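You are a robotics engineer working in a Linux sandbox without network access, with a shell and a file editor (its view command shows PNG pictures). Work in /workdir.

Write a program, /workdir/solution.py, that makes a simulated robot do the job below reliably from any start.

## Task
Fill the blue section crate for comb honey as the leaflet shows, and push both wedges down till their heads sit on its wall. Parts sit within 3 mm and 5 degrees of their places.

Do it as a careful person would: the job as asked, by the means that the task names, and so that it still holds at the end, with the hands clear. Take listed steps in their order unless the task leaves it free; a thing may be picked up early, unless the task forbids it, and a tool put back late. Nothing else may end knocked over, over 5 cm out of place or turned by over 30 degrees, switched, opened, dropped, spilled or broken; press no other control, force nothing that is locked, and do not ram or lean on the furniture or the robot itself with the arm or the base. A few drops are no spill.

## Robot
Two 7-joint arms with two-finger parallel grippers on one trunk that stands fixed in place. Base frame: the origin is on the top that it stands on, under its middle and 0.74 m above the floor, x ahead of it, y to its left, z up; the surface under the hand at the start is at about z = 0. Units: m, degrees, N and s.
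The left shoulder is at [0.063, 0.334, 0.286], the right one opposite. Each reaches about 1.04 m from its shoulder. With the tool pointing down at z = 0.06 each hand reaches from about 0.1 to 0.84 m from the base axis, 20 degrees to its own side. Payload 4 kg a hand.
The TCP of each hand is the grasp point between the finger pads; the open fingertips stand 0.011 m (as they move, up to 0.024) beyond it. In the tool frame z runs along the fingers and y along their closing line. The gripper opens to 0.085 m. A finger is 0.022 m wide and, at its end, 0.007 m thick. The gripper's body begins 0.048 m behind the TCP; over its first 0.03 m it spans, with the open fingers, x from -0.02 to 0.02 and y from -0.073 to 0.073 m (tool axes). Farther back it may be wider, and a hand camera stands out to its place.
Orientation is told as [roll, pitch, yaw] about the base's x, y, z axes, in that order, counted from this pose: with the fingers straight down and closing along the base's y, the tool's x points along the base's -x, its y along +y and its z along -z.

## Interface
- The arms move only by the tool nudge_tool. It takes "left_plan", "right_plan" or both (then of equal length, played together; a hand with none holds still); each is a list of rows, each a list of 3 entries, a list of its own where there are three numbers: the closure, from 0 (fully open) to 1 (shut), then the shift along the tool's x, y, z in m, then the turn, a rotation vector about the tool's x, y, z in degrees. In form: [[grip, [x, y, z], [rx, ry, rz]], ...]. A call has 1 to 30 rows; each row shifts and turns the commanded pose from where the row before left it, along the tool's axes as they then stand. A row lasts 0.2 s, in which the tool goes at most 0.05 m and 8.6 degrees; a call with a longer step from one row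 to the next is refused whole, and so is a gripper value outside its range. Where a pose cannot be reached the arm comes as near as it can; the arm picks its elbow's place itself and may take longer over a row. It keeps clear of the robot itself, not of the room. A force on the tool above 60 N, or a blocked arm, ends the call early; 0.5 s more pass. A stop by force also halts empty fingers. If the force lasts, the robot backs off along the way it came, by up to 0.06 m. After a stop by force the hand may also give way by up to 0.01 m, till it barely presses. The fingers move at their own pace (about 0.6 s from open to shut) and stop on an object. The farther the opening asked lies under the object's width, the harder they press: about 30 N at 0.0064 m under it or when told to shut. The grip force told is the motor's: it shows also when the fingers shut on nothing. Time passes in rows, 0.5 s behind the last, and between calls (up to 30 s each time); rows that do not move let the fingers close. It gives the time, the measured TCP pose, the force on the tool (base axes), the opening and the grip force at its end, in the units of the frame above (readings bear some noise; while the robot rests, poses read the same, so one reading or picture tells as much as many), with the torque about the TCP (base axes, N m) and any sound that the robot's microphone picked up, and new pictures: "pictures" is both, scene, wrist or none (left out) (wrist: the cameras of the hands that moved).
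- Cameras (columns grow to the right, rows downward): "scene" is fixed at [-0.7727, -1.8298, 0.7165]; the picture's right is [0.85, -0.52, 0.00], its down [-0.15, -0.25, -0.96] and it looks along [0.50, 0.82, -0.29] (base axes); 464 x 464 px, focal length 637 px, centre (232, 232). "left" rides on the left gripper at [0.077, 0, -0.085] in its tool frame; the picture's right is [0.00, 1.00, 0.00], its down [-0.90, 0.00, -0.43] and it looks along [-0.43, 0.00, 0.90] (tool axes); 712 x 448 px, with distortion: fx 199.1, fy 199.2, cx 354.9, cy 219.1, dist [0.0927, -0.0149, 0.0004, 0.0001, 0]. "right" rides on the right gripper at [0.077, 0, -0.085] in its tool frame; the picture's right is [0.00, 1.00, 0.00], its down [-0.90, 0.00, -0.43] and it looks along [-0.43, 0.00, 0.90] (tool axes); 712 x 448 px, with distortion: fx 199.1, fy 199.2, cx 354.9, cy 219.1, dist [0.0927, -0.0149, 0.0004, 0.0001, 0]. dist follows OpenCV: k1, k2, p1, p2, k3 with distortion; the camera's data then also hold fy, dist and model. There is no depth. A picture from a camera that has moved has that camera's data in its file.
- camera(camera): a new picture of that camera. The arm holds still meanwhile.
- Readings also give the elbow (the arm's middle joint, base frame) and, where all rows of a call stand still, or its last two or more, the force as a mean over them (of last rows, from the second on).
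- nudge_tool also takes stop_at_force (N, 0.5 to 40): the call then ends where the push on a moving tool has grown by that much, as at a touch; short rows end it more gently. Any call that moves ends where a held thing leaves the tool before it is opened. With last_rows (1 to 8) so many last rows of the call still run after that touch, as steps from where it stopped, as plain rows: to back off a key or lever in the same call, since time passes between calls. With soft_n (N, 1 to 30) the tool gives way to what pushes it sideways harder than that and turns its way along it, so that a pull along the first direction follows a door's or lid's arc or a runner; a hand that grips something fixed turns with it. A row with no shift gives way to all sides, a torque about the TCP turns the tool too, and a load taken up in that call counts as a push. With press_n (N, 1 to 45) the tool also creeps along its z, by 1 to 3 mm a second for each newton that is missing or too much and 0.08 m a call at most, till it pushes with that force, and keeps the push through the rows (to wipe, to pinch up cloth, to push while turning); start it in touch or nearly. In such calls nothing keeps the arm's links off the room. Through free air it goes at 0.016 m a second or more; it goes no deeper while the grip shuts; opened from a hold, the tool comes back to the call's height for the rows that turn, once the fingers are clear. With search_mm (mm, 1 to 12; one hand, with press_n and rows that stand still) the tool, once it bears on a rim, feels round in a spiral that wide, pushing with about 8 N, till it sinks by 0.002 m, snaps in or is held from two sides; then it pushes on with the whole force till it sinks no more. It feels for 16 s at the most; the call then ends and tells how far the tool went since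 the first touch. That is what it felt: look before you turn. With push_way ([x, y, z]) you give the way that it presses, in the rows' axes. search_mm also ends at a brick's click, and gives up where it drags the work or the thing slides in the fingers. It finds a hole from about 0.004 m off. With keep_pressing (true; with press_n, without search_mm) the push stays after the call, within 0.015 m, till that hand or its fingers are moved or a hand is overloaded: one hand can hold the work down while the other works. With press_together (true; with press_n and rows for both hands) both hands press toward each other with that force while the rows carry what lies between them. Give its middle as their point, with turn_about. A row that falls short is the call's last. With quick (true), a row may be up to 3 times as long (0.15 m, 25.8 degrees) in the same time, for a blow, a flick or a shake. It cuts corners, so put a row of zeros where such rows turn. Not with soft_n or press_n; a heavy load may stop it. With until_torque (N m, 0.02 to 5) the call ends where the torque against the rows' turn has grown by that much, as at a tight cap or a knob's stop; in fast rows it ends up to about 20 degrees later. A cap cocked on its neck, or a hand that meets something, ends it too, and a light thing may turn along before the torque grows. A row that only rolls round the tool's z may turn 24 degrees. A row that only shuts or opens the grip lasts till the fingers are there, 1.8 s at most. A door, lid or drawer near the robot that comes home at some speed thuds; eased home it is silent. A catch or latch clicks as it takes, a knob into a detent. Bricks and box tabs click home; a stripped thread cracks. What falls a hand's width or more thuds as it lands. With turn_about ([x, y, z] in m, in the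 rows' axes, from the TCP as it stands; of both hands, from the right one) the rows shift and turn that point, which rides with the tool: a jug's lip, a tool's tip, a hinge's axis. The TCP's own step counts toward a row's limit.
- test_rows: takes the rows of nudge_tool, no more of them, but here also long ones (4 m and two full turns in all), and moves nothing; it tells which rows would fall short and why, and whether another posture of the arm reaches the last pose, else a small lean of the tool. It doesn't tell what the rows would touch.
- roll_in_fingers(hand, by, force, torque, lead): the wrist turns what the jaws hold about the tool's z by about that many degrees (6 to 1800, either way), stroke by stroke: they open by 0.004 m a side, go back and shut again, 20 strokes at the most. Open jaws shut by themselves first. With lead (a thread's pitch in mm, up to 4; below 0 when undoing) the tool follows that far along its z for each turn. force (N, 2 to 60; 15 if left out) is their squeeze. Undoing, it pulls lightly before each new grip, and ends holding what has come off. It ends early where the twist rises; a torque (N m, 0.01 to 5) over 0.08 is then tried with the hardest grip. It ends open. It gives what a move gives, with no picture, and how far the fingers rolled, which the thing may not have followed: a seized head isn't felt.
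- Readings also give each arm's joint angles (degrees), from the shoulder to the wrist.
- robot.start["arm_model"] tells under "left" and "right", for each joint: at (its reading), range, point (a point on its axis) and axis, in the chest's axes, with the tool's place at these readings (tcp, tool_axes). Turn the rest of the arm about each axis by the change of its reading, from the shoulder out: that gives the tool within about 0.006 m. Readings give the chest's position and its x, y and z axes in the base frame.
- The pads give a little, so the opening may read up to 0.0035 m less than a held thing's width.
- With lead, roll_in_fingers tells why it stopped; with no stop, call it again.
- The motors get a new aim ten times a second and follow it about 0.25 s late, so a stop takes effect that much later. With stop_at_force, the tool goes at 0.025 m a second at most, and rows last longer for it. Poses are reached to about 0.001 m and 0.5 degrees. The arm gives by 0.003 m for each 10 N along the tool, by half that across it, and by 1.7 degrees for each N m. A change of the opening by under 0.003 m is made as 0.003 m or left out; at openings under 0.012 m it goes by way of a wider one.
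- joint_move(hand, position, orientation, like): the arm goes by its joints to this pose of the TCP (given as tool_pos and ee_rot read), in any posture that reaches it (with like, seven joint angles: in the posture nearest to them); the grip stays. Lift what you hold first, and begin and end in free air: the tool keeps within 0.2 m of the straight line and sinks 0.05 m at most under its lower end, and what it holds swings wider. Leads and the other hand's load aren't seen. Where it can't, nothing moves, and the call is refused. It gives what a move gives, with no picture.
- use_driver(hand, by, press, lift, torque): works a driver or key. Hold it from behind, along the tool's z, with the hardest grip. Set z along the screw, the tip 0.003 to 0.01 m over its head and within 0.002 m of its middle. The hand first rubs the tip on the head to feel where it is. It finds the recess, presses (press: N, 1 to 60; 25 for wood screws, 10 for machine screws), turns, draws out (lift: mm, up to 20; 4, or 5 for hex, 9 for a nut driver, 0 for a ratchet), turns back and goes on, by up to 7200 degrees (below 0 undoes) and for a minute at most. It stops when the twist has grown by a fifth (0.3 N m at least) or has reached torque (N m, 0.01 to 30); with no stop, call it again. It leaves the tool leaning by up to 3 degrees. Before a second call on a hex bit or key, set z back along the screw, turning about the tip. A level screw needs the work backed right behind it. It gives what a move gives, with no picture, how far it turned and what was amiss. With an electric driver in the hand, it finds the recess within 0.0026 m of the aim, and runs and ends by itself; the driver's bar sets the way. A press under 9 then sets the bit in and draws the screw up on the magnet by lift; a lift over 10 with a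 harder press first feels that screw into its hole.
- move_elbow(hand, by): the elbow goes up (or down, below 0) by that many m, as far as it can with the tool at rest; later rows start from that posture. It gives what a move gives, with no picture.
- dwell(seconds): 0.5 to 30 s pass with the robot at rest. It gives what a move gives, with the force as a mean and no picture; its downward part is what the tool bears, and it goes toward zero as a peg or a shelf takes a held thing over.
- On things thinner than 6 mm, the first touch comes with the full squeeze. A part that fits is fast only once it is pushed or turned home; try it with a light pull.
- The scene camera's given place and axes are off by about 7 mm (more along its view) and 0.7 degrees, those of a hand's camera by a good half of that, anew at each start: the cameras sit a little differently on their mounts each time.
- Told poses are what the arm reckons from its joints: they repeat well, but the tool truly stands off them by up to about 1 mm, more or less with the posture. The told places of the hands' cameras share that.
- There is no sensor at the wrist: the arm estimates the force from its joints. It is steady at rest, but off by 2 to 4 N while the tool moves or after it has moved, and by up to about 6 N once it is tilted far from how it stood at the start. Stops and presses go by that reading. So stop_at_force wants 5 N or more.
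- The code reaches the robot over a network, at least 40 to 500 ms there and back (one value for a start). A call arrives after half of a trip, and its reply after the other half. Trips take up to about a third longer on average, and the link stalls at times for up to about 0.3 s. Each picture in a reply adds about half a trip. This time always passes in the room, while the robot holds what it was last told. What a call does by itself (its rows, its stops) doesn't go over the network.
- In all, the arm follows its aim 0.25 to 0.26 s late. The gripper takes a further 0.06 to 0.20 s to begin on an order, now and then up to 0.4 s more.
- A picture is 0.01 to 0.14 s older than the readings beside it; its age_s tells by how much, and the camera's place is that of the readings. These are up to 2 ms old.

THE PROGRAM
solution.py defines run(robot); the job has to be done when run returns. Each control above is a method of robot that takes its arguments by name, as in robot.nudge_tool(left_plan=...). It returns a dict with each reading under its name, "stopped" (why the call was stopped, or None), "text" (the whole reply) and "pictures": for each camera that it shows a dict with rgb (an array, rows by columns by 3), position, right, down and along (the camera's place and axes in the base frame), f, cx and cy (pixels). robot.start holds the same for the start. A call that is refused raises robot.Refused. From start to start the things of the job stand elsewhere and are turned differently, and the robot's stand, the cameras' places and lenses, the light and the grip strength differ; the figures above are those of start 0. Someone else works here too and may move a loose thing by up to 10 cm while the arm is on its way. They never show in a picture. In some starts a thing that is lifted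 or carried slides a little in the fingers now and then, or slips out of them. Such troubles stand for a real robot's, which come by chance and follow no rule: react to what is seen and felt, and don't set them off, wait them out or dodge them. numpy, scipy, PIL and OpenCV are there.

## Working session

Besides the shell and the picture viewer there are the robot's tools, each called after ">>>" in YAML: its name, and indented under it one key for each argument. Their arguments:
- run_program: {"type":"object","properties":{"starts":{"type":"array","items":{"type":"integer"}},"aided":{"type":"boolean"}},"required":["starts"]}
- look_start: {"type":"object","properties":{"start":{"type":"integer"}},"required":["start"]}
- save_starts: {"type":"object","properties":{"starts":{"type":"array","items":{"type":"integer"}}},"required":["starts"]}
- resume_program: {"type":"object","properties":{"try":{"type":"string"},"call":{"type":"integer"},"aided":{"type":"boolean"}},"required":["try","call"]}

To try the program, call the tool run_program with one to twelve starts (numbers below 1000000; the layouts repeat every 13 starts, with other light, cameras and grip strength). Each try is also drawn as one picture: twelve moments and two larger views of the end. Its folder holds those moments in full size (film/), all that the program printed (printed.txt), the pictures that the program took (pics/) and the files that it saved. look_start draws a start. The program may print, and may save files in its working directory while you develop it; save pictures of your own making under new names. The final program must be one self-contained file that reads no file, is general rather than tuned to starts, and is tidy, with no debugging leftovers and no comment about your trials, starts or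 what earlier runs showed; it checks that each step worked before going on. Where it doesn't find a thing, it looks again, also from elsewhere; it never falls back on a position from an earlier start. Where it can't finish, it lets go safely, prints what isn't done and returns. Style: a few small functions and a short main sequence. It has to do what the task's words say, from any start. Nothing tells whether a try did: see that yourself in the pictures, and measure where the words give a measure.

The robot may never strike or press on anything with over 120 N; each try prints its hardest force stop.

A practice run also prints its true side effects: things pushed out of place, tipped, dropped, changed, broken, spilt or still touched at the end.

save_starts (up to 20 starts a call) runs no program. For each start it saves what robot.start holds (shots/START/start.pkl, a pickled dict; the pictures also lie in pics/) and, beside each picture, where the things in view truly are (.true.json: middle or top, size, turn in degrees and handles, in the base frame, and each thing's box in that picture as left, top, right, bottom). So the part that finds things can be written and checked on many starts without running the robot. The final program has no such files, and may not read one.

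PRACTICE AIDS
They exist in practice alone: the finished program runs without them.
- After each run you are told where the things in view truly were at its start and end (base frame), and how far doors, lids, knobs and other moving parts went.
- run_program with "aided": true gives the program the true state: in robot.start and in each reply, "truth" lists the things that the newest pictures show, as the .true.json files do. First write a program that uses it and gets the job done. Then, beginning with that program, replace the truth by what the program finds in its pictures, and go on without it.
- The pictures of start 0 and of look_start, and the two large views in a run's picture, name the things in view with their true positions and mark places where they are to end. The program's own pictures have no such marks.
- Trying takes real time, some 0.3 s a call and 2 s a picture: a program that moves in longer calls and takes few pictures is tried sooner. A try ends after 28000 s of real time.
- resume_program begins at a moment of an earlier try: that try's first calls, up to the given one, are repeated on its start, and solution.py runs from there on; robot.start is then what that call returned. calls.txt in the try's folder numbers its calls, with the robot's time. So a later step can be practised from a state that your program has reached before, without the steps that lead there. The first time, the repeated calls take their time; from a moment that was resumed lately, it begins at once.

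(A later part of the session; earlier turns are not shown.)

```bash
cd /workdir; cat src/g_planning.py
```

```text
# ---------------------------------------------------------------- planning

def at(x, y, z, roll=0.0, pitch=0.0, yaw=0.0):
    return pose(x * MM, y * MM, z * MM, roll, pitch, yaw)


@dataclass(eq=False)
class Place:
    """Where a part belongs, in the crate's axes: x along it, -y towards the wall with the ribs."""
    name: str
    kind: str
    pose: np.ndarray
    part: Thing = None

    def way(self, side, beside):
        """The part's poses on its way in, in legs, from above the crate to where it is let go.

        Each tight gap is entered one side at a time: the part is set lightly against that side before it passes the other.
        A board dips the end at which it is held, a section uses the separator and its neighbour."""
        x, y, z = self.pose[:3, 3] / MM
        away, against, dip = -3 * side, 1.6 * side, 3 * side
        if self.kind == "separator":
            return [[at(0, y, 110)], [at(0, y, 81)], [at(0, y, 58), at(away, y, 38, pitch=dip)],
                    [at(away, y, 24, pitch=dip), at(against, y, 24, pitch=dip), at(against, y, 18)], [at(0, y, z + 0.3)]]
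        if self.kind == "follower":
            return [[at(away, y - 10, 130)], [at(away, y - 10, 86, pitch=dip), at(away, y - 4, 86, pitch=dip)],
                    [at(away, y - 4, 74.5, pitch=dip), at(against, y - 4, 74.5, pitch=dip), at(against, y - 4, 67)],
                    [at(0, y - 3, 9)], [at(0, y + 0.4, z + 0.5)]]
        if self.kind == "wedge":
            return [[at(x, y - 4, 120)], [at(x, y - 4, 81), at(x, y + 3.3, 81)], [at(x, y + 3.3, 72), at(x, y + 0.6, z + 29)]]
        clear, down, last = x + np.sign(x) * np.array((3, -1.2, -0.3) if beside else (-3.5, -3.5, 0.5))
        if y > 0:
            return [[at(clear, y + 3, 125)], [at(clear, y + 3, 83)], [at(down, y - 1.4, 81), at(down, y - 1.4, 68)],
                    [at((down + x) / 2, y - 0.3, 10)], [at(last, y - 0.3, z + 0.3)]]
        # The front row leans outward, which leaves room for a finger between the rows.
        legs = [[(clear, 118)], [(clear, 78)], [(down, 76), (down, 63)], [((down + x) / 2, 5)], [(last, 0)]]
        return [[at(u, y, z + 3.6, roll=8) @ at(0, 0, up) for u, up in leg] for leg in legs]

    def tools(self, grasp, beside=False):
        """The tool's poses on that way, for a tool pose in the place's axes."""
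        return [[T @ grasp for T in leg] for leg in self.way(1 if grasp[0, 3] > 0 else -1, beside)]


class Stop(Place):
    """Where a part is set down to be taken anew."""

    def way(self, side, beside):
        return [[raised(self.pose, height)] for height in (LIFT, 0.04, 0.002)]


def leaflet_steps():
    """The places, in groups that are filled one after the other."""
    return [[Place("the separator", "separator", at(0, 11, 13.5))],
            [Place("a section of the back row", "section", at(x, 37, 5)) for x in (-54.5, 54.5)],
            [Place("a section of the front row", "section", at(x, -15, 5)) for x in (-54.5, 54.5)],
            [Place("the follower", "follower", at(0, -44, 5))],
            [Place("a wedge", "wedge", at(x, -59.5, 23)) for x in (-65, 65)]]


@dataclass(eq=False)
class Grasp:
    """The tool's pose in a part's axes, and the way off the side that the fingers reach over."""
    pose: np.ndarray
    out: np.ndarray
    width: float
    effort: float

    def backed(self, distance):
        return pose(*distance * self.out) @ self.pose

    def strain(self, T):
        """How awkwardly the hand stands at a part in this pose: leaning, with its camera below, or coming from the side."""
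        camera, _, fingers_up = T[2, :3] @ self.pose[:3, :3]
        lean = np.degrees(np.arccos(np.clip(-fingers_up, -1, 1)))
        return lean / 20 + 4 * ramp(lean, 55, 90) + 2 * max(0, -camera) + 3 * (1 - T[2, :3] @ self.out) if lean < 100 else np.inf


# A hold is a pose on a side of the part (z out of it, y the closing line), the width there,
# how deep the fingers may reach, and where along that side. The makeshift ones only serve to reach a stop.
HOLDS = {"section": [(at(0, 0, 108), 48, (22, 18), (0, 25, -25, 42, -42))],
         "separator": [(at(0, 0, 74), 3, (27, 18), (0, 60, -60, 85, -85))],
         "follower": [(at(0, 0, 135), 10, (24, 18), (0,)), (at(0, 5, 110, -90, -90), 56, (10,), (0,))],
         "wedge": [(at(0, 0, 82, yaw=90), 24, (26, 18), (0, 4, -4)), (at(0, 0, 82), 20, (26, 18), (0,)),
                   (at(0, 10, 67, -90, -90), 24, (17,), (0,)), (at(12, 0, 67, pitch=90), 20, (20,), (0,))]}
MAKESHIFT = {"section": [(at(52.5, 24, 54, -90, -90), 3, (20,), (0, 15, -15))],
             "separator": [(at(0, 1.5, 37, -90), 74, (4,), (0, 45, -45, 90, -90)), (at(118, 0, 55, pitch=90), 3, (22,), (0,))],
             "follower": [(at(108, 0, 62, pitch=90), 10, (24,), (0,)), (at(75, 0, 85), 10, (24,), (0,))],
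             "wedge": [(at(0, 6, 22, -90, -90), 24, (9,), (0, 15)), (at(12, 2, 22, pitch=90), 8, (18,), (0,))]
             + [(side @ pose(roll=roll), width, (11,), (0,)) for side, width, _, _ in HOLDS["wedge"][2:] for roll in (20, -20)]}
# Roll and pitch at which parts rest on the bench so that they can be taken from there to their places.
RESTS = {"section": [(0, 0), (0, 90), (0, 180), (0, 270)], "separator": [], "follower": [(90, 0)],
         "wedge": [(90, 0), (-90, 0), (0, 90), (0, -90)]}


@lru_cache
def grasps(kind, makeshift):
    found = []
    for side, width, depths, offsets in (MAKESHIFT if makeshift else HOLDS)[kind]:
        sides = [side] if side[2, 2] > 0.9 and not makeshift else [turn @ side for turn in symmetries(kind)]
        for side, offset, tilt, yaw, depth in product(sides, offsets, range(-70, 71, 10), (0, 180), depths):
            tips = at(offset, 0, 11 * abs(np.sin(np.radians(tilt))) - depth, pitch=tilt)
            T = side @ tips @ pose(yaw=yaw) @ DOWN @ pose(z=-fingertip(width * MM))
            found.append(Grasp(T, side[:3, 2], width * MM, abs(offset) / 25 + 3 * (depth < depths[0])))
    return found


def stops(cell, part):
    """Where a part might be set down: a board in its rack, anything but a section flat on something tall, or on bare bench."""
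    poses, random, crate = [], np.random.default_rng(len(cell.tries)), cell.crate.pose
    if part.kind in ("separator", "follower"):
        slot = at(0, 25 if part.kind == "follower" else -25, 10)
        poses += [rack.pose @ slot for rack in cell.things if rack.kind == "board rack"]
    if part.kind == "separator":
        poses += [stand.pose @ pose(z=stand.shape.high[2], yaw=yaw) @ at(0, 37, 1.5, roll=90) for yaw in range(0, 360, 30)
                  for stand in cell.things if stand.kind in ("crate", "section") and stand.pose[2, 2] > 0.99]
    rests = [pose(roll=roll, pitch=pitch) @ pose(*-Thing(part.kind, np.eye(4)).points.mean(0)) for roll, pitch in RESTS[part.kind]]
    rests = [rest for rest in rests if all((other[2, :3] - rest[2, :3]) @ part.pose[2, :3] < 0.3 for other in rests)]
    for number, rest in product(range(1000), rests):
        T = pose(z=-Thing(part.kind, rest).points[:, 2].min(), yaw=random.uniform(0, 360)) @ rest
        if part.kind != "section" and number < 40:
            poses.append(crate @ at(random.uniform(-70, 70), 11, 113.5) @ T)
        T = pose(*random.normal(part.middle[:2], 0.08 + number / 4000)) @ T
        if cell.bench.clearance(Thing(part.kind, T).points).min() > 0.025 and cell.bench.depth(T[:3, 3]) < BENCH_WIDTH - 0.1:
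            poses.append(T)
    room = Room(cell.bench, [thing for thing in cell.things if thing is not part], None)
    return [Stop("a stop", part.kind, inv(crate) @ T) for T in poses if room.gap(Thing(part.kind, T).points).min() > -0.002]


def passage(room, hand, tools, opening, load=np.zeros((0, 3))):
    """How awkward it is for a hand to pass these tool poses, and the posture to begin in, which leaves room for a load's points."""
    options = [(np.inf, None)]
    for swivel in (0, 20, -20, 40, -40):
        joints = posture(hand, tools, swivel)
        play = joint_room(joints).min()
        if play > 4 and np.ptp(joints, axis=0).max() < 90 and abs(swivel) / 10 < options[-1][0]:
            gap = room.robot_gap(hand, joints, hand_points(opening)).min()
            if gap > 0.022 and room.robot_gap(hand, joints[0], load)[0] > 0.004:
                options.append((abs(swivel) / 10 + 5 * ramp(gap, 0.06, 0.022) + 3 * ramp(play, 15, 4), joints[0]))
    effort, joints = min(options, key=lambda option: option[0])
    gap = -1 if joints is None else room.thing_gap(tools, hand_points(opening, 0.005)).min()
    return (effort + 3 * ramp(gap, 0.005, 0.001), joints) if gap > 0.001 else (np.inf, None)


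def reach_for(room, hand, part, grasp):
    """The passage down to a grasp."""
    tools = [raised(part.pose @ grasp.backed(distance), up) for distance, up in ((0.025, LIFT - 0.025), (0.025, 0), (0, 0))]
    return passage(room, hand, np.array(tools), grasp.width + GAPE, Thing(part.kind, inv(grasp.pose)).points)


@dataclass
class Plan:
    effort: float
    part: Thing = None
    place: Place = None
    hand: str = None
    grasp: Grasp = None
    flip: np.ndarray = None
    over_part: np.ndarray = None
    over_place: np.ndarray = None


def plan_next(cell):
    """How to bring the next part in, chosen so that the others of its kind can still reach their places.

    A part that has fallen on the crate comes first. Where no part can go straight in, one goes to a stop from which it can;
    so does a section that leans, as it may roll between the fingers. Where none can do that either, the plan has no hand."""
    group = next(group for group in cell.steps if not all(place.part for place in group))
    kind, crate = group[0].kind, cell.crate
    empty = [place for place in cell.places if place.kind == kind and not place.part]
    parts = [thing for thing in cell.things if thing.kind == kind]
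    parts = [part for part in parts if (np.abs(apply(inv(crate.pose), part.points)) < crate.shape.high)[:, :2].all(1).any()] or parts
    earlier = [Thing(kind, crate.pose @ place.pose) for place in group if not place.part]

    def room(hand, more):
        return Room(cell.bench, list({*(thing for thing in cell.things if [thing] != parts), *more}), cell.rest[other(hand)])

    @lru_cache(None)
    def fetch(part, grasp, hand):
        return reach_for(room(hand, [part]), hand, part, grasp)

    @lru_cache(None)
    def bring(place, grasp, hand, flip):
        legs, leaving = (place.tools(pose(yaw=flip) @ grasp.backed(distance)) for distance in (0, BACK_OFF))
        tools = crate.pose @ np.array([leg[0] for leg in legs[:-1]] + legs[-1] + leaving[-1])
        more = earlier if place in empty and place not in group else []
        return passage(room(hand, more), hand, tools, grasp.width + RELEASE, Thing(kind, inv(grasp.pose)).points)

    @lru_cache(None)
    def pair(part, place):
        best = Plan(100, part, place)
        askew = kind == "section" and abs(part.pose[2, 1]) > 0.2
        options = grasps(kind, False) + grasps(kind, True) if isinstance(place, Stop) else [] if askew else grasps(kind, False)
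        options = [(grasp.effort + grasp.strain(part.pose) + grasp.strain(place.pose @ pose(yaw=flip)), grasp, flip)
                   for flip in ((0,) if kind == "wedge" else (0, 180)) for grasp in options]
        for (effort, grasp, flip), hand in product(sorted(options, key=lambda option: option[0]), HANDS):
            if effort < best.effort and effort + fetch(part, grasp, hand)[0] < best.effort:
                (first, over_part), (second, over_place) = fetch(part, grasp, hand), bring(place, grasp, hand, flip)
                swing = 0 if over_place is None else np.abs(over_part - over_place).max() / 120
                again = sum((apart(old.part.pose @ old.grasp.pose, part.pose @ grasp.pose) < (0.02, 25)).all() for old in cell.tries if old.hand == hand)
                plan = Plan(effort + first + second + swing + 5 * again, part, place, hand, grasp, pose(yaw=flip), over_part, over_place)
                best = min(best, plan, key=lambda plan: plan.effort)
        return best

    def by_stops():
        for part, stop in ((part, stop) for part in parts for stop in stops(cell, part)[:80]):
            if pair(part, stop).hand:
                there = Thing(kind, crate.pose @ stop.pose).top_up()
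                yield pair(part, stop).effort + min(pair(there, place).effort for place in empty if place in group), pair(part, stop)

    orders = [[pair(part, place) for part, place in zip(parts, order)] for order in permutations(empty, len(parts))]
    for order in sorted(orders, key=lambda order: sum(plan.effort for plan in order)):
        for plan in sorted(order, key=lambda plan: -plan.effort):
            if plan.hand and plan.place in group:
                return plan
    ways = islice((way for way in by_stops() if way[0] < 100), 8)
    return min(ways, key=lambda way: way[0], default=(0, Plan(100, parts[len(cell.tries) % len(parts)])))[1]


def plan_touch(cell, spot, shift=np.zeros(3), loose=None):
    """The hand, its posture above a spot, and the tool pose at which shut fingertips meet the spot, or None.

    From there they can also go by a shift, with only a loose part in their way."""
    least, best = np.inf, None
    for tilt, hand, yaw in product((0, 15, -15, 30, -30), HANDS, range(0, 360, 30)):
        if abs(tilt) / 5 < least:
            tool = raised(spot, 0.011 * abs(np.sin(np.radians(tilt)))) @ pose(yaw=yaw) @ pose(pitch=tilt) @ DOWN @ pose(z=-fingertip(0))
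            down = np.array([raised(tool, height) for height in (0.12, 0.08, 0.04, 0.02, 0.003)])
            way = np.array([*down, *(pose(*k * shift) @ down[-1] for k in np.linspace(0, 1, 6))])
            room = Room(cell.bench, [thing for thing in cell.things if thing is not loose], cell.rest[other(hand)])
            effort, joints = passage(room, hand, way, 0)
            if joints is not None and cell.room(hand).thing_gap(down, hand_points(0, 0.005)).min() > MM:
                effort += abs(tilt) / 5 + np.abs(joints - cell.arms[hand].joints).max() / 120
                least, best = min((least, best), (effort, (hand, joints, tool)), key=lambda option: option[0])
    return best


def plan_push(cell, part):
    """The touch behind a part and the shift for the shortest push over bare bench after which a hand can well take it."""
    others = [thing for thing in cell.things if thing is not part]
    foot = np.r_[part.points.mean(0)[:2], max(part.points[:, 2].min(), 0) + MM]
    holds = [grasp for grasp in grasps(part.kind, False) + grasps(part.kind, True) if grasp.strain(part.pose) < 3]
    for length, ahead in product((0.04, 0.07, 0.1, 0.14), [pose(yaw=yaw + 7 * len(cell.tries))[:3, 0] for yaw in range(0, 360, 20)]):
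        there = Thing(part.kind, pose(*length * ahead) @ part.pose)
        gaps = Room(cell.bench, others, None).gap(np.linspace(part.points, there.points, 21) + 0.004 * UP).min(1)
        bare = (cell.bench.clearance(there.points) > 0) | (part.shape.distance(apply(inv(part.pose), there.points)) < 0.02)
        if gaps.min() < min(gaps[0], 0.003) - MM or bare.mean() < 0.9 or cell.bench.depth(there.middle) > BENCH_WIDTH - 0.06:
            continue
        line = foot - np.arange(0.2, 0, -0.002)[:, None] * ahead
        behind = line[(part.shape.distance(apply(inv(part.pose), line)) < 0.012).argmax()]
        efforts = (reach_for(Room(cell.bench, [*others, there], cell.rest[other(hand)]), hand, there, grasp)[0]
                   for grasp, hand in product(holds, HANDS))
        if any(effort < 5 for effort in efforts) and (touch := plan_touch(cell, pose(*behind), length * ahead, part)):
            return touch, (length + 0.005) * ahead
    raise Trouble(f"no hand can take the {part.kind}")
```

```bash
cd /workdir; cat src/h_job.py
```

```text
# ---------------------------------------------------------------- knowing where things are

STOCK = {"crate": 1, "section": 4, "separator": 1, "follower": 1, "wedge rack": 1, "wedge": 2}


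def park_both(cell):
    views = []
    for arm in sorted(cell.arms.values(), key=lambda arm: -abs(arm.tool[1, 3])):
        cell.park(arm)
        views += cell.look(arm)
    return views


def blue_spot(views, bench):
    grid = plane(0.05, 0.01)
    blue = sum(ndimage.gaussian_filter(view.shows("blue", grid), 5) for view in views)
    return grid.reshape(-1, 3)[(blue * (bench.depth(grid) > 0.26)).argmax(), :2]


def get_bearings(cell):
    """Finds the bench and the crate's whereabouts, and learns how the hands' cameras sit and see. Gives the views taken."""
    for arm in cell.arms.values():
        arm.rise(LEAFLET_HEIGHT + 0.03)
    views = cell.start_views + park_both(cell)
    cell.bench = find_bench(views)
    cell.centre = blue_spot(views, cell.bench)
    views += cell.survey(cell.centre, 0.48, 7)
    for arm in cell.arms.values():
        calibrate(arm.camera, views)
        balance(arm.camera, views, cell.bench)
    cell.bench, cell.start_views = find_bench(views), None
    return [view for view in views if view.camera is not cell.scene_camera]


def missing(cell, kind):
    return STOCK[kind] - sum(thing.kind == kind for thing in (*cell.things, *cell.contents()))


def wanting(cell):
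    return [kind for kind in ("crate", *PARTS) if missing(cell, kind)]


def search(cell, views):
    """Adds the missing things that the views show standing."""
    for kind in STOCK:
        if missing(cell, kind) and kind == "wedge":
            for rack in [thing for thing in cell.things if thing.kind == "wedge rack"]:
                cell.things += wedges_in(rack, views, [thing for thing in cell.things if thing is not rack])
        elif missing(cell, kind):
            model = Thing(kind, None, cell.contents() if kind == "crate" else ())
            cell.things += find(views, model, missing(cell, kind), cell.things, cell.bench, cell.centre, 0.6, TURNED_MOUNT)
            fit(views, {thing: seen_from(thing.pose, STANDING) for thing in cell.things}, (), TURNED_MOUNT, BLURS[2:])
        if missing(cell, "crate"):
            return
        cell.centre = cell.crate.pose[:2, 3]
    boards = [thing for kind in ("separator", "follower") for thing in cell.things if thing.kind == kind]
    if len(boards) == 2 and (rack := rack_under(*boards)):
        cell.things = [thing for thing in cell.things if thing.kind != rack.kind] + [rack]


def search_fallen(cell, views, spot):
    """Adds the missing parts that the views show lying round a spot."""
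    for kind in PARTS:
        while missing(cell, kind) and not missing(cell, "crate") and (part := find_fallen(views, kind, cell.room("left"), spot)):
            cell.things.append(part)


def take_stock(cell):
    """Looks the bench over. Forgets what isn't where it was, and searches for what is missing, if need be from other places."""
    views = get_bearings(cell) if cell.start_views else park_both(cell) + cell.survey(cell.centre, 0.48, 7)
    lost = [thing for thing in cell.things if not locate(cell, views, thing) and thing.kind != "board rack"]
    cell.things = [thing for thing in cell.things if thing not in lost]
    search(cell, views)
    lost = [arm.dropped for arm in cell.arms.values() if arm.dropped] + lost
    spots = [(thing.middle[:2], 0.15) for thing in lost[:3]]
    for spot, radius in spots + [(cell.centre + aside * cell.bench.frame[:2, 1], 0.25) for aside in (0, 0.3, -0.3)]:
        if wanting(cell):
            views += cell.survey(spot, radius, 4)
            search(cell, views)
            search_fallen(cell, views, spot)
    if wanting(cell):
        raise Trouble("can't find the " + " and the ".join(wanting(cell)))
    chart(cell.bench, views, cell.things)


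def locate(cell, views, thing):
    """Corrects the pose of a resting thing. Tells whether the views show it."""
    others = [t for t in cell.things if t is not thing] + [arm.held() for arm in cell.arms.values() if arm.load]
    share, seen = best_fit(views, around(thing), others, OTHER_ARM)
    if share > SEEN:
        thing.pose = seen.pose
    return share > SEEN


def confirm(cell, views, thing):
    if not locate(cell, views, thing):
        raise Trouble(f"the {thing.kind} isn't where it was")


def locate_load(cell, views, arm):
    """Corrects how the load sits in the fingers, where it may have slid and swung. Tells whether the views show it."""
    pads, crate = arm.tool @ pose(z=0.012), cell.crate
    firm, loose = (seen_from(arm.load.pose, slack(0.5 + 6 * k, 0.5, 0.5 + 6 * k, 0.4, 0.4 + 4 * k, 0.4))
                   for k in (0, 1 if len(views) > 1 else 0.2))
    slides = [(0, 0, firm, BLURS), (0, 0, loose, BLURS[2:]), (0, 0, loose, BLURS)]
    slides += [(0, 0, FALLEN, (8, *BLURS))] if arm.load.kind == "section" else []
    slides += [(drop, swing, loose, BLURS) for swing in (0, 8, -8, 16, -16, 26, -26, 38, -38) for drop in (0.003, 0.01)]
    guesses = (({Thing(arm.load.kind, raised(pads @ pose(pitch=swing) @ inv(pads) @ arm.held().pose, -drop)): play,
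                 replace(crate): slack(1, 1, 1, 0.2, 0.2, 0.5)}, blurs) for drop, swing, play, blurs in slides)
    share, held, seen = best_fit(views, guesses, [thing for thing in cell.things if thing is not crate], OTHER_ARM, 3)
    if share > SEEN:
        arm.load.pose = inv(arm.tool) @ crate.pose @ inv(seen.pose) @ held.pose
    return share > SEEN


def seated(cell, views, place, limits):
    """Measures a packed part against the crate, and tells whether it sits within a distance and an angle of its place."""
    crate = replace(cell.crate, contents=tuple(part for part in cell.crate.contents if part is not place.part))
    guesses = [({Thing(place.kind, raised(crate.pose @ place.pose, up)): SEATED, replace(crate): SEATED}, blurs)
               for up, blurs in ((0, BLURS[2:]), (0, BLURS), (0.008, BLURS), (0.016, BLURS), (0.024, BLURS))]
    share, part, crate = best_fit(views, guesses, [thing for thing in cell.things if thing.kind != "crate"], OTHER_ARM)
    seen = inv(crate.pose) @ part.pose
    if share > SEEN:
        cell.pack(place, seen)
    return share > SEEN and (apart(seen, place.pose) < limits).all()


# ---------------------------------------------------------------- the job

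MOST_TROUBLES, MOST_FETCHES = 10, 24


def pick(cell, plan):
    arm, part, grasp = cell.arms[plan.hand], plan.part, plan.grasp
    cell.park(cell.arms[other(plan.hand)])
    arm.grip(grasp.width + GAPE)
    cell.travel(arm, plan.over_part)
    for distance in (BACK_OFF, 0):
        confirm(cell, cell.look(arm), part)
        if not arm.feel([part.pose @ grasp.backed(distance)]):
            raise Trouble(f"the hand met something at the {part.kind}")
    arm.take(part, grasp)
    cell.things.remove(part)
    if not arm.feel([raised(arm.tool, 0.06)]):
        raise Trouble(f"the {part.kind} is stuck")
    arm.move(raised(arm.aim, LIFT - 0.06))


def post_watcher(cell, arm, tools):
    """Brings the free hand to where it sees the load from the side, while the arm passes these tool poses."""
    watcher = cell.arms[other(arm.hand)]
    watcher.grip(FULL_OPENING)
    now, low = cell.room(watcher.hand), posture(arm.hand, tools[-1])[0]
    stages = [(now, arm.held().middle - 0.04 * UP)]
    if np.isfinite(low).all():
        stages.append((replace(now, other_arm=low), tools[-1][:3, 3] * (1, 1, 0) + 0.085 * UP))
    for joints in islice(cell.side_posts(watcher, arm.tool[:3, 1], stages), 4):
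        with suppress(Trouble):
            cell.travel(watcher, joints)
            return [watcher]
    return []


def misfit(cell, eyes, goal):
    """Looks, and tells how far the load's farthest corner is from where a pose in the crate's axes puts it."""
    views, arm = cell.look(*eyes), eyes[0]
    confirm(cell, views, cell.crate)
    if not locate_load(cell, views, arm):
        raise Trouble(f"lost sight of the {arm.load.kind} in the hand")
    corners = arm.load.shape.corners.reshape(-1, 3)
    return norm(apply(arm.held().pose, corners) - apply(cell.crate.pose @ goal, corners)).max()


def lower(cell, eyes, legs):
    """Takes the load through the legs of its way in, with a look after each. Tells whether it arrived; if not, it backs out."""
    arm, height = eyes[0], eyes[0].tool[2, 3]

    def carry(leg):
        return arm.feel([cell.crate.pose @ T @ inv(arm.load.pose) for T in leg], 0.004)

    misfit(cell, eyes, legs[0][0])
    for number, leg in enumerate(legs):
        free = carry(leg)
        off = misfit(cell, eyes, leg[-1])
        if free and 0.002 < off and (number < 2 or len(leg) == 1):
            free = carry(leg[-1:])
            off = misfit(cell, eyes, leg[-1])
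        if off > (0.007 if leg is legs[-1] and arm.load.kind == "wedge" else 0.004) or not (free or leg is legs[-1]):
            arm.feel([raised(arm.tool, height - arm.tool[2, 3])])
            return False
    return True


def insert(cell, plan):
    arm, place = cell.arms[plan.hand], plan.place
    cell.travel(arm, plan.over_place)
    beside = any(mate.part for group in cell.steps if place in group for mate in group)
    planned = place.tools(plan.flip @ plan.grasp.pose, beside)
    eyes = [arm] + post_watcher(cell, arm, [cell.crate.pose @ leg[-1] for leg in planned])
    legs = [[T @ inv(plan.grasp.pose) for T in leg] for leg in planned]
    if not any(lower(cell, eyes, legs) for _ in range(3)):
        raise Trouble(f"the {place.kind} doesn't go in")
    arm.release()
    cell.pack(place, place.pose)
    if not seated(cell, cell.look(*eyes), place, (0.03 if place.kind == "wedge" else 0.007, 10)):
        cell.unpack(place)
        raise Trouble(f"{place.name} doesn't stay in its place")


def set_down(cell, arm, above, target):
    """Carries the load to a posture above a pose, sets it down there and lets go."""
    cell.travel(arm, above)
    eyes = [arm] + post_watcher(cell, arm, [target @ inv(arm.load.pose)])
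    for height in (0.06, 0.037, 0.01, 0):
        locate_load(cell, cell.look(*eyes), arm)
        if not arm.feel([raised(target, height) @ inv(arm.load.pose)]):
            break
    cell.things.append(arm.held().top_up())
    arm.release()


def hover(cell, hand, above):
    """Brings a hand with shut fingers to a posture."""
    cell.park(cell.arms[other(hand)])
    cell.arms[hand].grip(0)
    cell.travel(cell.arms[hand], above)
    return cell.arms[hand]


def push(cell, part):
    """Pushes a part that no hand can take along the bench, and looks where it has got to."""
    (hand, above, behind), shift = plan_push(cell, part)
    arm, behind = hover(cell, hand, above), raised(behind, MM)
    if arm.feel([behind]):
        arm.feel([pose(*shift) @ behind])
        part.pose = pose(*(arm.tool - behind)[:2, 3]) @ part.pose
    arm.rise()
    take_stock(cell)


def fetch_next(cell):
    """Brings the next part into the crate or nearer to it. If that fails with the part still in the hand, it goes back."""
    if len(cell.tries) >= MOST_FETCHES:
        raise Trouble("too many tries")
    plan = plan_next(cell)
    cell.tries.append(plan)
    if not plan.hand:
        return push(cell, plan.part)
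    arm = cell.arms[plan.hand]
    try:
        pick(cell, plan)
        if isinstance(plan.place, Stop):
            set_down(cell, arm, plan.over_place, cell.crate.pose @ plan.place.pose @ plan.flip)
        else:
            insert(cell, plan)
    except Trouble:
        with suppress(Trouble):
            if arm.load:
                arm.rise()
                cell.park(cell.arms[other(plan.hand)])
                set_down(cell, arm, plan.over_part, plan.part.pose)
        raise


def press(cell, place):
    """Pushes a wedge down with the shut fingertips till they feel its head sit on the wall."""
    before = cell.crate.pose
    plan = plan_touch(cell, before @ place.pose @ pose(z=SHAPES["wedge"].high[2]))
    if not plan:
        raise Trouble("no hand can press a wedge")
    arm = hover(cell, *plan[:2])
    confirm(cell, cell.look(arm), cell.crate)
    seat = cell.crate.pose @ inv(before) @ plan[2]
    arm.feel([raised(seat, 0.035)])
    for force in (20, 35):
        arm.feel([raised(seat, -0.0004 * force)], 0.003, force)
        left = arm.tool[2, 3] - seat[2, 3]
        arm.move(raised(seat, max(left, 0) + 0.005))
        if left < 0.002:
            return arm.move(raised(seat, 0.08))
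    raise Trouble("a wedge doesn't go down")


def inspect(cell):
    """Measures the parts in the crate, except the separator, which the sections hide. A wedge that is amiss is to be set anew."""
    views = cell.survey(cell.crate.pose[:2, 3], 0.15, 4)
    confirm(cell, views, cell.crate)
    amiss = [place for place in cell.places[1:] if not seated(cell, views, place, (0.004, 5))]
    for place in amiss:
        if place.kind == "wedge":
            cell.unpack(place)
    if amiss:
        raise Trouble("out of place: " + ", ".join(place.name for place in amiss))


def free_hands(cell):
    for arm in cell.arms.values():
        with suppress(Trouble):
            if arm.squeeze > 5:
                arm.release()
            arm.rise(0.24)


def run(robot):
    cell, troubles = Cell(robot, leaflet_steps()), []
    while len(troubles) < MOST_TROUBLES and all(troubles.count(text) < 3 for text in troubles):
        try:
            take_stock(cell)
            while not all(place.part for place in cell.places):
                fetch_next(cell)
            for place in cell.steps[-1]:
                press(cell, place)
            inspect(cell)
            return print("The crate is filled and wedged.")
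        except Trouble as trouble:
            print("Trouble:", trouble)
            troubles.append(str(trouble))
            free_hands(cell)
    print("Not done:", ", ".join(place.name for place in cell.places if not place.part) or "seating all parts and the wedges")
```

```bash
cd /workdir; cat src/a_geometry.py src/b_parts.py src/c_arms.py
```

```text
"""Fills the section crate as its leaflet shows: separator, back row, front row, follower, wedges."""
from contextlib import suppress
from dataclasses import dataclass, replace
from functools import cached_property, lru_cache
from itertools import islice, permutations, product

import cv2
import numpy as np
from scipy import ndimage
from scipy.linalg import block_diag
from scipy.spatial.transform import Rotation

MM = 0.001
HANDS = ("left", "right")
UP = np.array([0.0, 0.0, 1.0])
DOWN = np.diag([-1.0, 1.0, -1.0, 1.0])
inv = np.linalg.inv


class Trouble(Exception):
    """A step did not work."""


# ---------------------------------------------------------------- geometry

def pose(x=0.0, y=0.0, z=0.0, roll=0.0, pitch=0.0, yaw=0.0):
    T = np.eye(4)
    T[:3, :3] = Rotation.from_euler("xyz", [roll, pitch, yaw], degrees=True).as_matrix()
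    T[:3, 3] = x, y, z
    return T


def twist(v):
    """The pose made of a shift v[:3] and a rotation vector v[3:]."""
    T = np.eye(4)
    T[:3, :3] = cv2.Rodrigues(np.array(v[3:], float))[0]
    T[:3, 3] = v[:3]
    return T


def between(A, B):
    """Shift and rotation vector from pose A to pose B, in A's axes."""
    D = inv(A) @ B
    return np.r_[D[:3, 3], Rotation.from_matrix(D[:3, :3]).as_rotvec()]


def apart(A, B):
    """Distance and angle in degrees between two poses."""
    v = between(A, B)
    return np.array([norm(v[:3]), np.degrees(norm(v[3:]))])


def apply(T, points):
    return points @ np.swapaxes(T[..., :3, :3], -1, -2) + T[..., None, :3, 3]


def raised(T, height):
    return pose(z=height) @ T


def aligned(T, direction, pivot):
    """T, turned about a point till its axis that is nearest to the direction lies along it."""
    axes = np.c_[T[:3, :3], -T[:3, :3]]
    return pose(*pivot) @ twist(np.r_[0, 0, 0, np.cross(axes[:, (direction @ axes).argmax()], direction)]) @ pose(*-pivot) @ T


def norm(v):
    return np.linalg.norm(v, axis=-1)


def unit(v):
    return v / np.maximum(norm(v), 1e-12)[..., None]


def rod_distance(points, a, b, radius):
    along = b - a
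    t = np.clip(((points - a) * along).sum(-1) / (along * along).sum(-1), 0, 1)
    return norm(points - a - t[..., None] * along) - radius


def block(x, y, z, top_x=None, top_y=None):
    """The corners of a box from three ranges in mm; its top may span other ranges than its foot."""
    levels = (z[0], x, y), (z[1], top_x or x, top_y or y)
    return np.array([[a, b, c] for c, xs, ys in levels for a in xs for b in ys]) * MM


def mirrored(blocks, axis):
    return blocks + [b * (1 - 2 * np.eye(3)[axis]) for b in blocks]


class Solid:
    """A union of blocks."""

    def __init__(self, blocks):
        self.corners = np.array(blocks)
        a, b, c = (self.corners[:, i] for i in ([0, 4, 0, 2, 0, 1], [1, 5, 1, 3, 2, 3], [2, 6, 4, 6, 4, 5]))
        normals = unit(np.cross(b - a, c - a))
        normals *= np.sign((normals * (a - self.corners.mean(1, keepdims=True))).sum(-1))[..., None]
        self.planes = np.dstack([normals, -(normals * a).sum(-1)]).swapaxes(0, 1).reshape(-1, 4).astype(np.float32)
        self.low, self.high = self.corners.min((0, 1)), self.corners.max((0, 1))
        self.middle, self.radius = (self.low + self.high) / 2, norm(self.high - self.low) / 2

    def heights(self, points):
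        """How far points lie outside the faces, by face, block and point."""
        heights = self.planes[:, :3] @ points.reshape(-1, 3).T.astype(np.float32) + self.planes[:, 3:]
        return heights.reshape(6, len(self.corners), -1)

    def distance(self, points):
        """Distance of points from the nearest block's outermost face; below 0 inside."""
        return self.heights(points).max(0).min(0).reshape(points.shape[:-1])

    def blocks_way(self, eye, points):
        """Whether the straight way from the eye to each point leads through the solid."""
        outside = self.heights(eye)
        rate = self.heights(points) - outside
        cross, inward = -outside / (rate + 1e-12), rate < 0
        return ((cross * inward).max(0).clip(0) < np.where(inward, 1, cross).min(0).clip(None, 1)).any(0)

    @lru_cache
    def edges(self, step):
        """Points on the blocks' edges and the edges' directions."""
        points, directions = [], []
        for corners, i, bit in product(self.corners, range(8), (1, 2, 4)):
            if not i & bit:
                along = corners[i + bit] - corners[i]
                count = int(norm(along) / step) + 1
                points += [corners[i] + k * along for k in (np.arange(count) + 0.5) / count]
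                directions += [unit(along)] * count
        return np.array(points), np.array(directions)

    @lru_cache
    def creases(self, step):
        """The edge points at which the solid's surface bends, with their directions."""
        points, directions = self.edges(step)
        u, v = (np.eye(3)[(np.abs(directions).argmax(1) + k) % 3] * 0.3 * MM for k in (1, 2))
        filled = sum(self.distance(points + a * u + b * v) < 0 for a, b in product((-1, 1), repeat=2))
        return points[filled % 2 == 1], directions[filled % 2 == 1]

    @lru_cache
    def surface(self, step):
        """Points spread over the faces and corners."""
        points = []
        for c in self.corners:
            shares = [np.linspace(0, 1, int(norm(c[bit] - c[0]) / step) + 2) for bit in (4, 2, 1)]
            k = np.array([k for k in product(*shares) if 0 in k or 1 in k])
            points.append(np.einsum("ni,nj,nk->nijk", *np.stack([1 - k.T, k.T], -1)).reshape(-1, 8) @ c)
        points = np.vstack(points)
        return points[self.distance(points) > -0.1 * MM]

# ---------------------------------------------------------------- the parts
# Each has its origin in the middle of its foot, x along its length and z up.

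PARTS = ("separator", "section", "follower", "wedge")
SHAPES = {
    "crate": Solid(
        mirrored([block((-114, 114), (61.5, 66.5), (0, 75))], 1)
        + [block((-94, 94), y, (0, 5)) for y in ((-61.5, -36.3), (-27.4, 7.3), (16, 48.1), (57, 61.5))]
        + [block((-14.5, 14.5), (-61.5, 61.5), (0, 5))]
        + mirrored([block((109, 114), (-61.5, 9.1), (0, 75)), block((109, 114), (12.8, 61.5), (0, 75)),
                    block((109, 114), (9.1, 12.8), (0, 25)), block((94, 109), (-61.5, 61.5), (0, 5)),
                    block((46, 52), (-61.5, -56.5), (30, 75)), block((78, 84), (-61.5, -56.5), (30, 75))], 0)),
    "section": Solid(
        [block((-54, 54), (-24, 24), z) for z in ((0, 3), (105, 108))] + [block((-51, 51), (-0.5, 0.5), (3, 105))]
        + mirrored([block((51, 54), (-24, 24), (3, 105))], 0)),
    "separator": Solid(
        [block((-108, 108), (-1.5, 1.5), (0, 11.5))]
        + [block(x, (-1.5, 1.5), (11.5, 74)) for x in ((-118, -94), (-14, 14), (94, 118))]
        + [block(x, (-1.5, 1.5), z) for x in ((-94, -14), (14, 94)) for z in ((11.5, 18), (22, 34), (38, 50), (54, 74))]),
    "follower": Solid([block((-108, 108), (-5, 5), (0, 85)), block((-30, 30), (-5, 5), (85, 135), top_x=(-24, 24))]),
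    "wedge": Solid([block((-12, 12), (-2, 3), (0, 52), top_y=(-2, 10)), block((-12, 12), (-10, 10), (52, 82))]),
    "wedge rack": Solid([block((-65, 65), (-30, 30), (0, 10))] + mirrored([block((15, 55), (-15, 15), (10, 60))], 0)),
    "board rack": Solid([block((-80, 80), (-50, 50), (0, 10))] + mirrored(
        [block((42, 58), (y, y + 6), (10, 42)) for y in (-33.5, -22.5, 13, 31)], 0)),
    "open pads": Solid(mirrored([block((-11, 11), (42.6, 49), (-26.4, 10))], 1)),
}


def turned(kind, **angles):
    """A turn about a part's middle."""
    return pose(*SHAPES[kind].middle) @ pose(**angles) @ pose(*-SHAPES[kind].middle)


@lru_cache
def symmetries(kind):
    """The turns that leave a part as it is, or of a wedge its head."""
    return [turned(kind, pitch=pitch, yaw=yaw) for pitch in ((0, 90, 180, 270) if kind == "section" else (0,)) for yaw in (0, 180)]


@lru_cache
def shape_with(kind, contents):
    return Solid(np.vstack([SHAPES[kind].corners] + [apply(part.pose, part.shape.corners) for part in contents]))


@dataclass(eq=False)
class Thing:
    """A thing and where it is. Its contents are things given in its own axes."""
    kind: str
    pose: np.ndarray
    contents: tuple = ()

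    @property
    def shape(self):
        return shape_with(self.kind, self.contents) if self.contents else SHAPES[self.kind]

    @property
    def middle(self):
        return apply(self.pose, self.shape.middle[None])[0]

    @property
    def points(self):
        return apply(self.pose, self.shape.edges(0.015)[0])

    def levelled(self):
        """The thing, set level if it nearly is."""
        level = aligned(self.pose, UP, self.middle)
        return replace(self, pose=level if apart(level, self.pose)[1] < 2 else self.pose)

    def top_up(self):
        """The thing, with that of its like sides as its top that faces up the most."""
        return replace(self, pose=max((self.pose @ turn for turn in symmetries(self.kind)[::2]), key=lambda T: T[2, 2]))


BENCH_WIDTH, LEAFLET_HEIGHT, LEAFLET_FEET = 0.70, 0.27, (0.13, 0.31)
CHART_STEP, CHART_REACH = 0.005, 1.5


@dataclass
class Bench:
    """The bench, in axes whose x runs out from the wall behind it, and how far out leaflets may stand along that wall."""
    frame: np.ndarray
    stations: tuple = (0,)
    feet: tuple = LEAFLET_FEET[1:]
    bare: np.ndarray = None

    def clearance(self, points):
        """How far the bare bench reaches round the spots under these points."""
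        return ndimage.map_coordinates(self.bare, (apply(inv(self.frame), points)[:, :2] + (0, CHART_REACH)).T / CHART_STEP, order=0)

    def depth(self, points):
        return (points - self.frame[:3, 3]) @ self.frame[:3, 0]

    def gap(self, points):
        """Distance of points from the bench and from the leaflets, which stand like tents."""
        depth, along, z = np.moveaxis(apply(inv(self.frame), points), -1, 0)
        return np.minimum(z, np.maximum(z - LEAFLET_HEIGHT, 0.94 * (depth - np.interp(along, self.stations, self.feet)) + 0.34 * z))

# ---------------------------------------------------------------- the arms' shape and reach

SHOULDER = {"left": np.array([0.06, 0.33, 0.2857]), "right": np.array([0.06, -0.33, 0.2857])}
JOINT_SIGN = {"left": np.array([-1, 1, 1, 1, 1, 1, 1]), "right": np.array([1, 1, -1, 1, -1, 1, -1])}
UPPER_ARM, FOREARM, HAND_LENGTH, LINK_RADIUS = 0.4208, 0.3144, 0.3095, 0.047
JOINT_RANGE = np.array([[-175, -126, -175, 2, -175, -117, -175], [175, 126, 175, 145, 175, 117, 175]])
FLANGE = np.diag([-1.0, -1.0, 1.0])
FULL_OPENING = 0.085
MAST = [((0, 0, 0), (0, 0, 0.03), 0.05), ((0.025, 0, 0.085), (-0.09, 0, 0.085), 0.033),
        ((-0.005, 0, 0.1), (-0.14, 0, 0.76), 0.022), ((-0.14, -0.03, 0.85), (-0.14, 0.03, 0.85), 0.07)]


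def fingertip(opening):
    """How far the fingertips stand beyond the TCP."""
    return np.interp(opening, [0, 0.024, 0.048, 0.06, 0.085], [0.024, 0.0235, 0.021, 0.019, 0.0115])


@lru_cache
def fingers(opening):
    """Pads, knuckles, links and palm in the tool's axes."""
    w, t = opening / 2 / MM, fingertip(opening) / MM
    bend = np.interp(opening, [0, 0.06, 0.085], [-62, -80, -88])
    finger = [block((-11, 11), (w, w + 6.5), (t - 38, t)), block((-8, 8), (w + 6.5, w + 13), (t - 38, t - 5)),
              block((-14, 14), (w, w + 30), (t - 52, t - 39)),
              block((-14, 14), (50, 69), (bend - 7, t - 48), top_y=(w + 15, w + 31)),
              block((-19.5, 19.5), (6, 20), (-60, t - 38), top_y=(w, w + 13))]
    return Solid(mirrored(finger, 1) + [block((-20, 20), (-32, 32), (-80, -48)), block((-32, 32), (-42, 42), (-100, -72))])


WRIST = Solid([block((-34, 34), (-34, 34), (-190, -100)), block((62, 104), (-16, 16), (-114, -66)),
               block((34, 86), (-46, 46), (-178, -150)), block((-62, -34), (-18, 18), (-122, -84))])


def hand_points(opening, step=0.02):
    return np.vstack([fingers(round(opening, 3)).surface(step), WRIST.surface(max(2 * step, 0.015))])


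def turn(axis, angles):
    return Rotation.from_rotvec(np.outer(angles, np.eye(3)["xyz".index(axis)])).as_matrix()


def links(hand, joints):
    """Elbows, wrists and tool poses for rows of joint angles."""
    a = np.radians(np.atleast_2d(joints) * JOINT_SIGN[hand]).T
    R = turn("z", a[0]) @ turn("y", a[1])
    elbow = SHOULDER[hand] + UPPER_ARM * R[:, :, 2]
    R = R @ turn("z", a[2]) @ turn("y", a[3])
    wrist = elbow + FOREARM * R[:, :, 2]
    R = R @ turn("z", a[4]) @ turn("y", a[5]) @ turn("z", a[6]) @ FLANGE
    T = np.tile(np.eye(4), (len(R), 1, 1))
    T[:, :3, :3], T[:, :3, 3] = R, wrist + HAND_LENGTH * R[:, :, 2]
    return elbow, wrist, T


def posture(hand, tools, swivel=0.0):
    """Elbow-up joint angles for tool poses, NaN where they are out of reach."""
    tools = np.reshape(tools, (-1, 4, 4))
    reach = tools[:, :3, 3] - HAND_LENGTH * tools[:, :3, 2] - SHOULDER[hand]
    length = norm(reach)[:, None]
    along = reach / length
    side = np.cross([0, 0, 1], along)
    side /= norm(side)[:, None]
    out = np.cos(np.radians(swivel)) * np.cross(along, side) + np.sin(np.radians(swivel)) * side
    cos = (UPPER_ARM ** 2 + length ** 2 - FOREARM ** 2) / (2 * UPPER_ARM * length)
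    reached, cos = cos[:, 0] < 1, np.minimum(cos, 1)
    upper = cos * along + np.sqrt(1 - cos ** 2) * out
    lean = np.where((upper * along)[:, :2].sum(1) < 0, -1, 1)
    a1, a2 = np.arctan2(lean * upper[:, 1], lean * upper[:, 0]), lean * np.arccos(np.clip(upper[:, 2], -1, 1))
    R = turn("z", a1) @ turn("y", a2)
    fore = np.einsum("nji,nj->ni", R, reach - UPPER_ARM * upper)
    a3, a4 = np.arctan2(fore[:, 1], fore[:, 0]), np.arctan2(norm(fore[:, :2]), fore[:, 2])
    M = np.swapaxes(R @ turn("z", a3) @ turn("y", a4), 1, 2) @ tools[:, :3, :3] @ FLANGE
    a5, a6 = np.arctan2(M[:, 1, 2], M[:, 0, 2]), np.arccos(np.clip(M[:, 2, 2], -1, 1))
    joints = np.degrees(np.c_[a1, a2, a3, a4, a5, a6, np.arctan2(M[:, 2, 1], -M[:, 2, 0])]) * JOINT_SIGN[hand]
    return np.where(reached[:, None], joints, np.nan)


def joint_room(joints):
    """Degrees left to the nearest joint limit; a stretched elbow counts as one."""
    room = np.minimum(joints - JOINT_RANGE[0], JOINT_RANGE[1] - joints)
    room[..., 3] = np.minimum(room[..., 3], (joints[..., 3] - 10) / 2)
    return np.nan_to_num(room.min(-1), nan=-90)


def arm_rods(hand, joints):
    (elbow,), (wrist,), (T,) = links(hand, joints)
    a, b, c, d, e = apply(T, np.array([[0, 0, -0.08], [0, 0.04, -0.05], [0, -0.04, -0.05], [0.08, 0, -0.09], [0.06, 0, -0.16]]))
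    return [(SHOULDER[hand], elbow, LINK_RADIUS), (elbow, wrist, LINK_RADIUS), (wrist, a, LINK_RADIUS),
            (b, c, 0.06), (d, e, 0.04)]


def other(hand):
    return HANDS[hand == "left"]


@dataclass
class Room:
    """What an arm has to keep clear of."""
    bench: Bench
    things: list
    other_arm: np.ndarray

    def robot_gap(self, hand, joints, points):
        """For each posture, the distance of arm, hand and load from the rest of the robot and the wall, and of the forearm from all."""
        elbow, wrist, T = links(hand, joints)
        shoulder = SHOULDER[hand] + 0 * elbow
        k = np.linspace(0, 1, 7)[:, None, None]
        upper, fore, neck = (np.swapaxes(a + k * (b - a), 0, 1) for a, b in
                             ((shoulder + 0.3 * (elbow - shoulder), elbow), (elbow, wrist), (wrist, wrist + 0.13 * T[:, :3, 2])))
        cloud = np.concatenate([upper, fore, neck, apply(T, points)], 1)
        radius = np.where(np.arange(cloud.shape[1]) < 21, LINK_RADIUS, 0)
        foot = np.array([1, 1, 0])
        gap = self.bench.depth(cloud)
        far = SHOULDER[other(hand)]
        for a, b, r in MAST + arm_rods(other(hand), self.other_arm) + [(far * foot, far, LINK_RADIUS + 0.005)]:
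            gap = np.minimum(gap, rod_distance(cloud, np.array(a), np.array(b), r))
        own = np.minimum(rod_distance(cloud[:, 14:], SHOULDER[hand] * foot, SHOULDER[hand], LINK_RADIUS + 0.005),
                         rod_distance(cloud[:, 14:], shoulder[:, None], elbow[:, None], LINK_RADIUS))
        gap[:, 14:] = np.minimum(gap[:, 14:], own)
        gap[:, 7:21] = np.minimum(gap[:, 7:21], self.gap(cloud[:, 7:21], 0.11))
        return (gap - radius).min(1)

    def gap(self, cloud, reach=0.04):
        """Distance of points from the bench and from what stands there within some reach."""
        gap = self.bench.gap(cloud)
        for thing in self.things:
            local = apply(inv(thing.pose), cloud)
            near = (np.maximum(thing.shape.low - local, local - thing.shape.high) < reach).all(-1)
            gap[near] = np.minimum(gap[near], thing.shape.distance(local[near]))
        return gap

    def thing_gap(self, tools, points):
        """That distance for each tool pose, of points that ride on it."""
        return self.gap(apply(np.reshape(tools, (-1, 4, 4)), points)).min(1)
```

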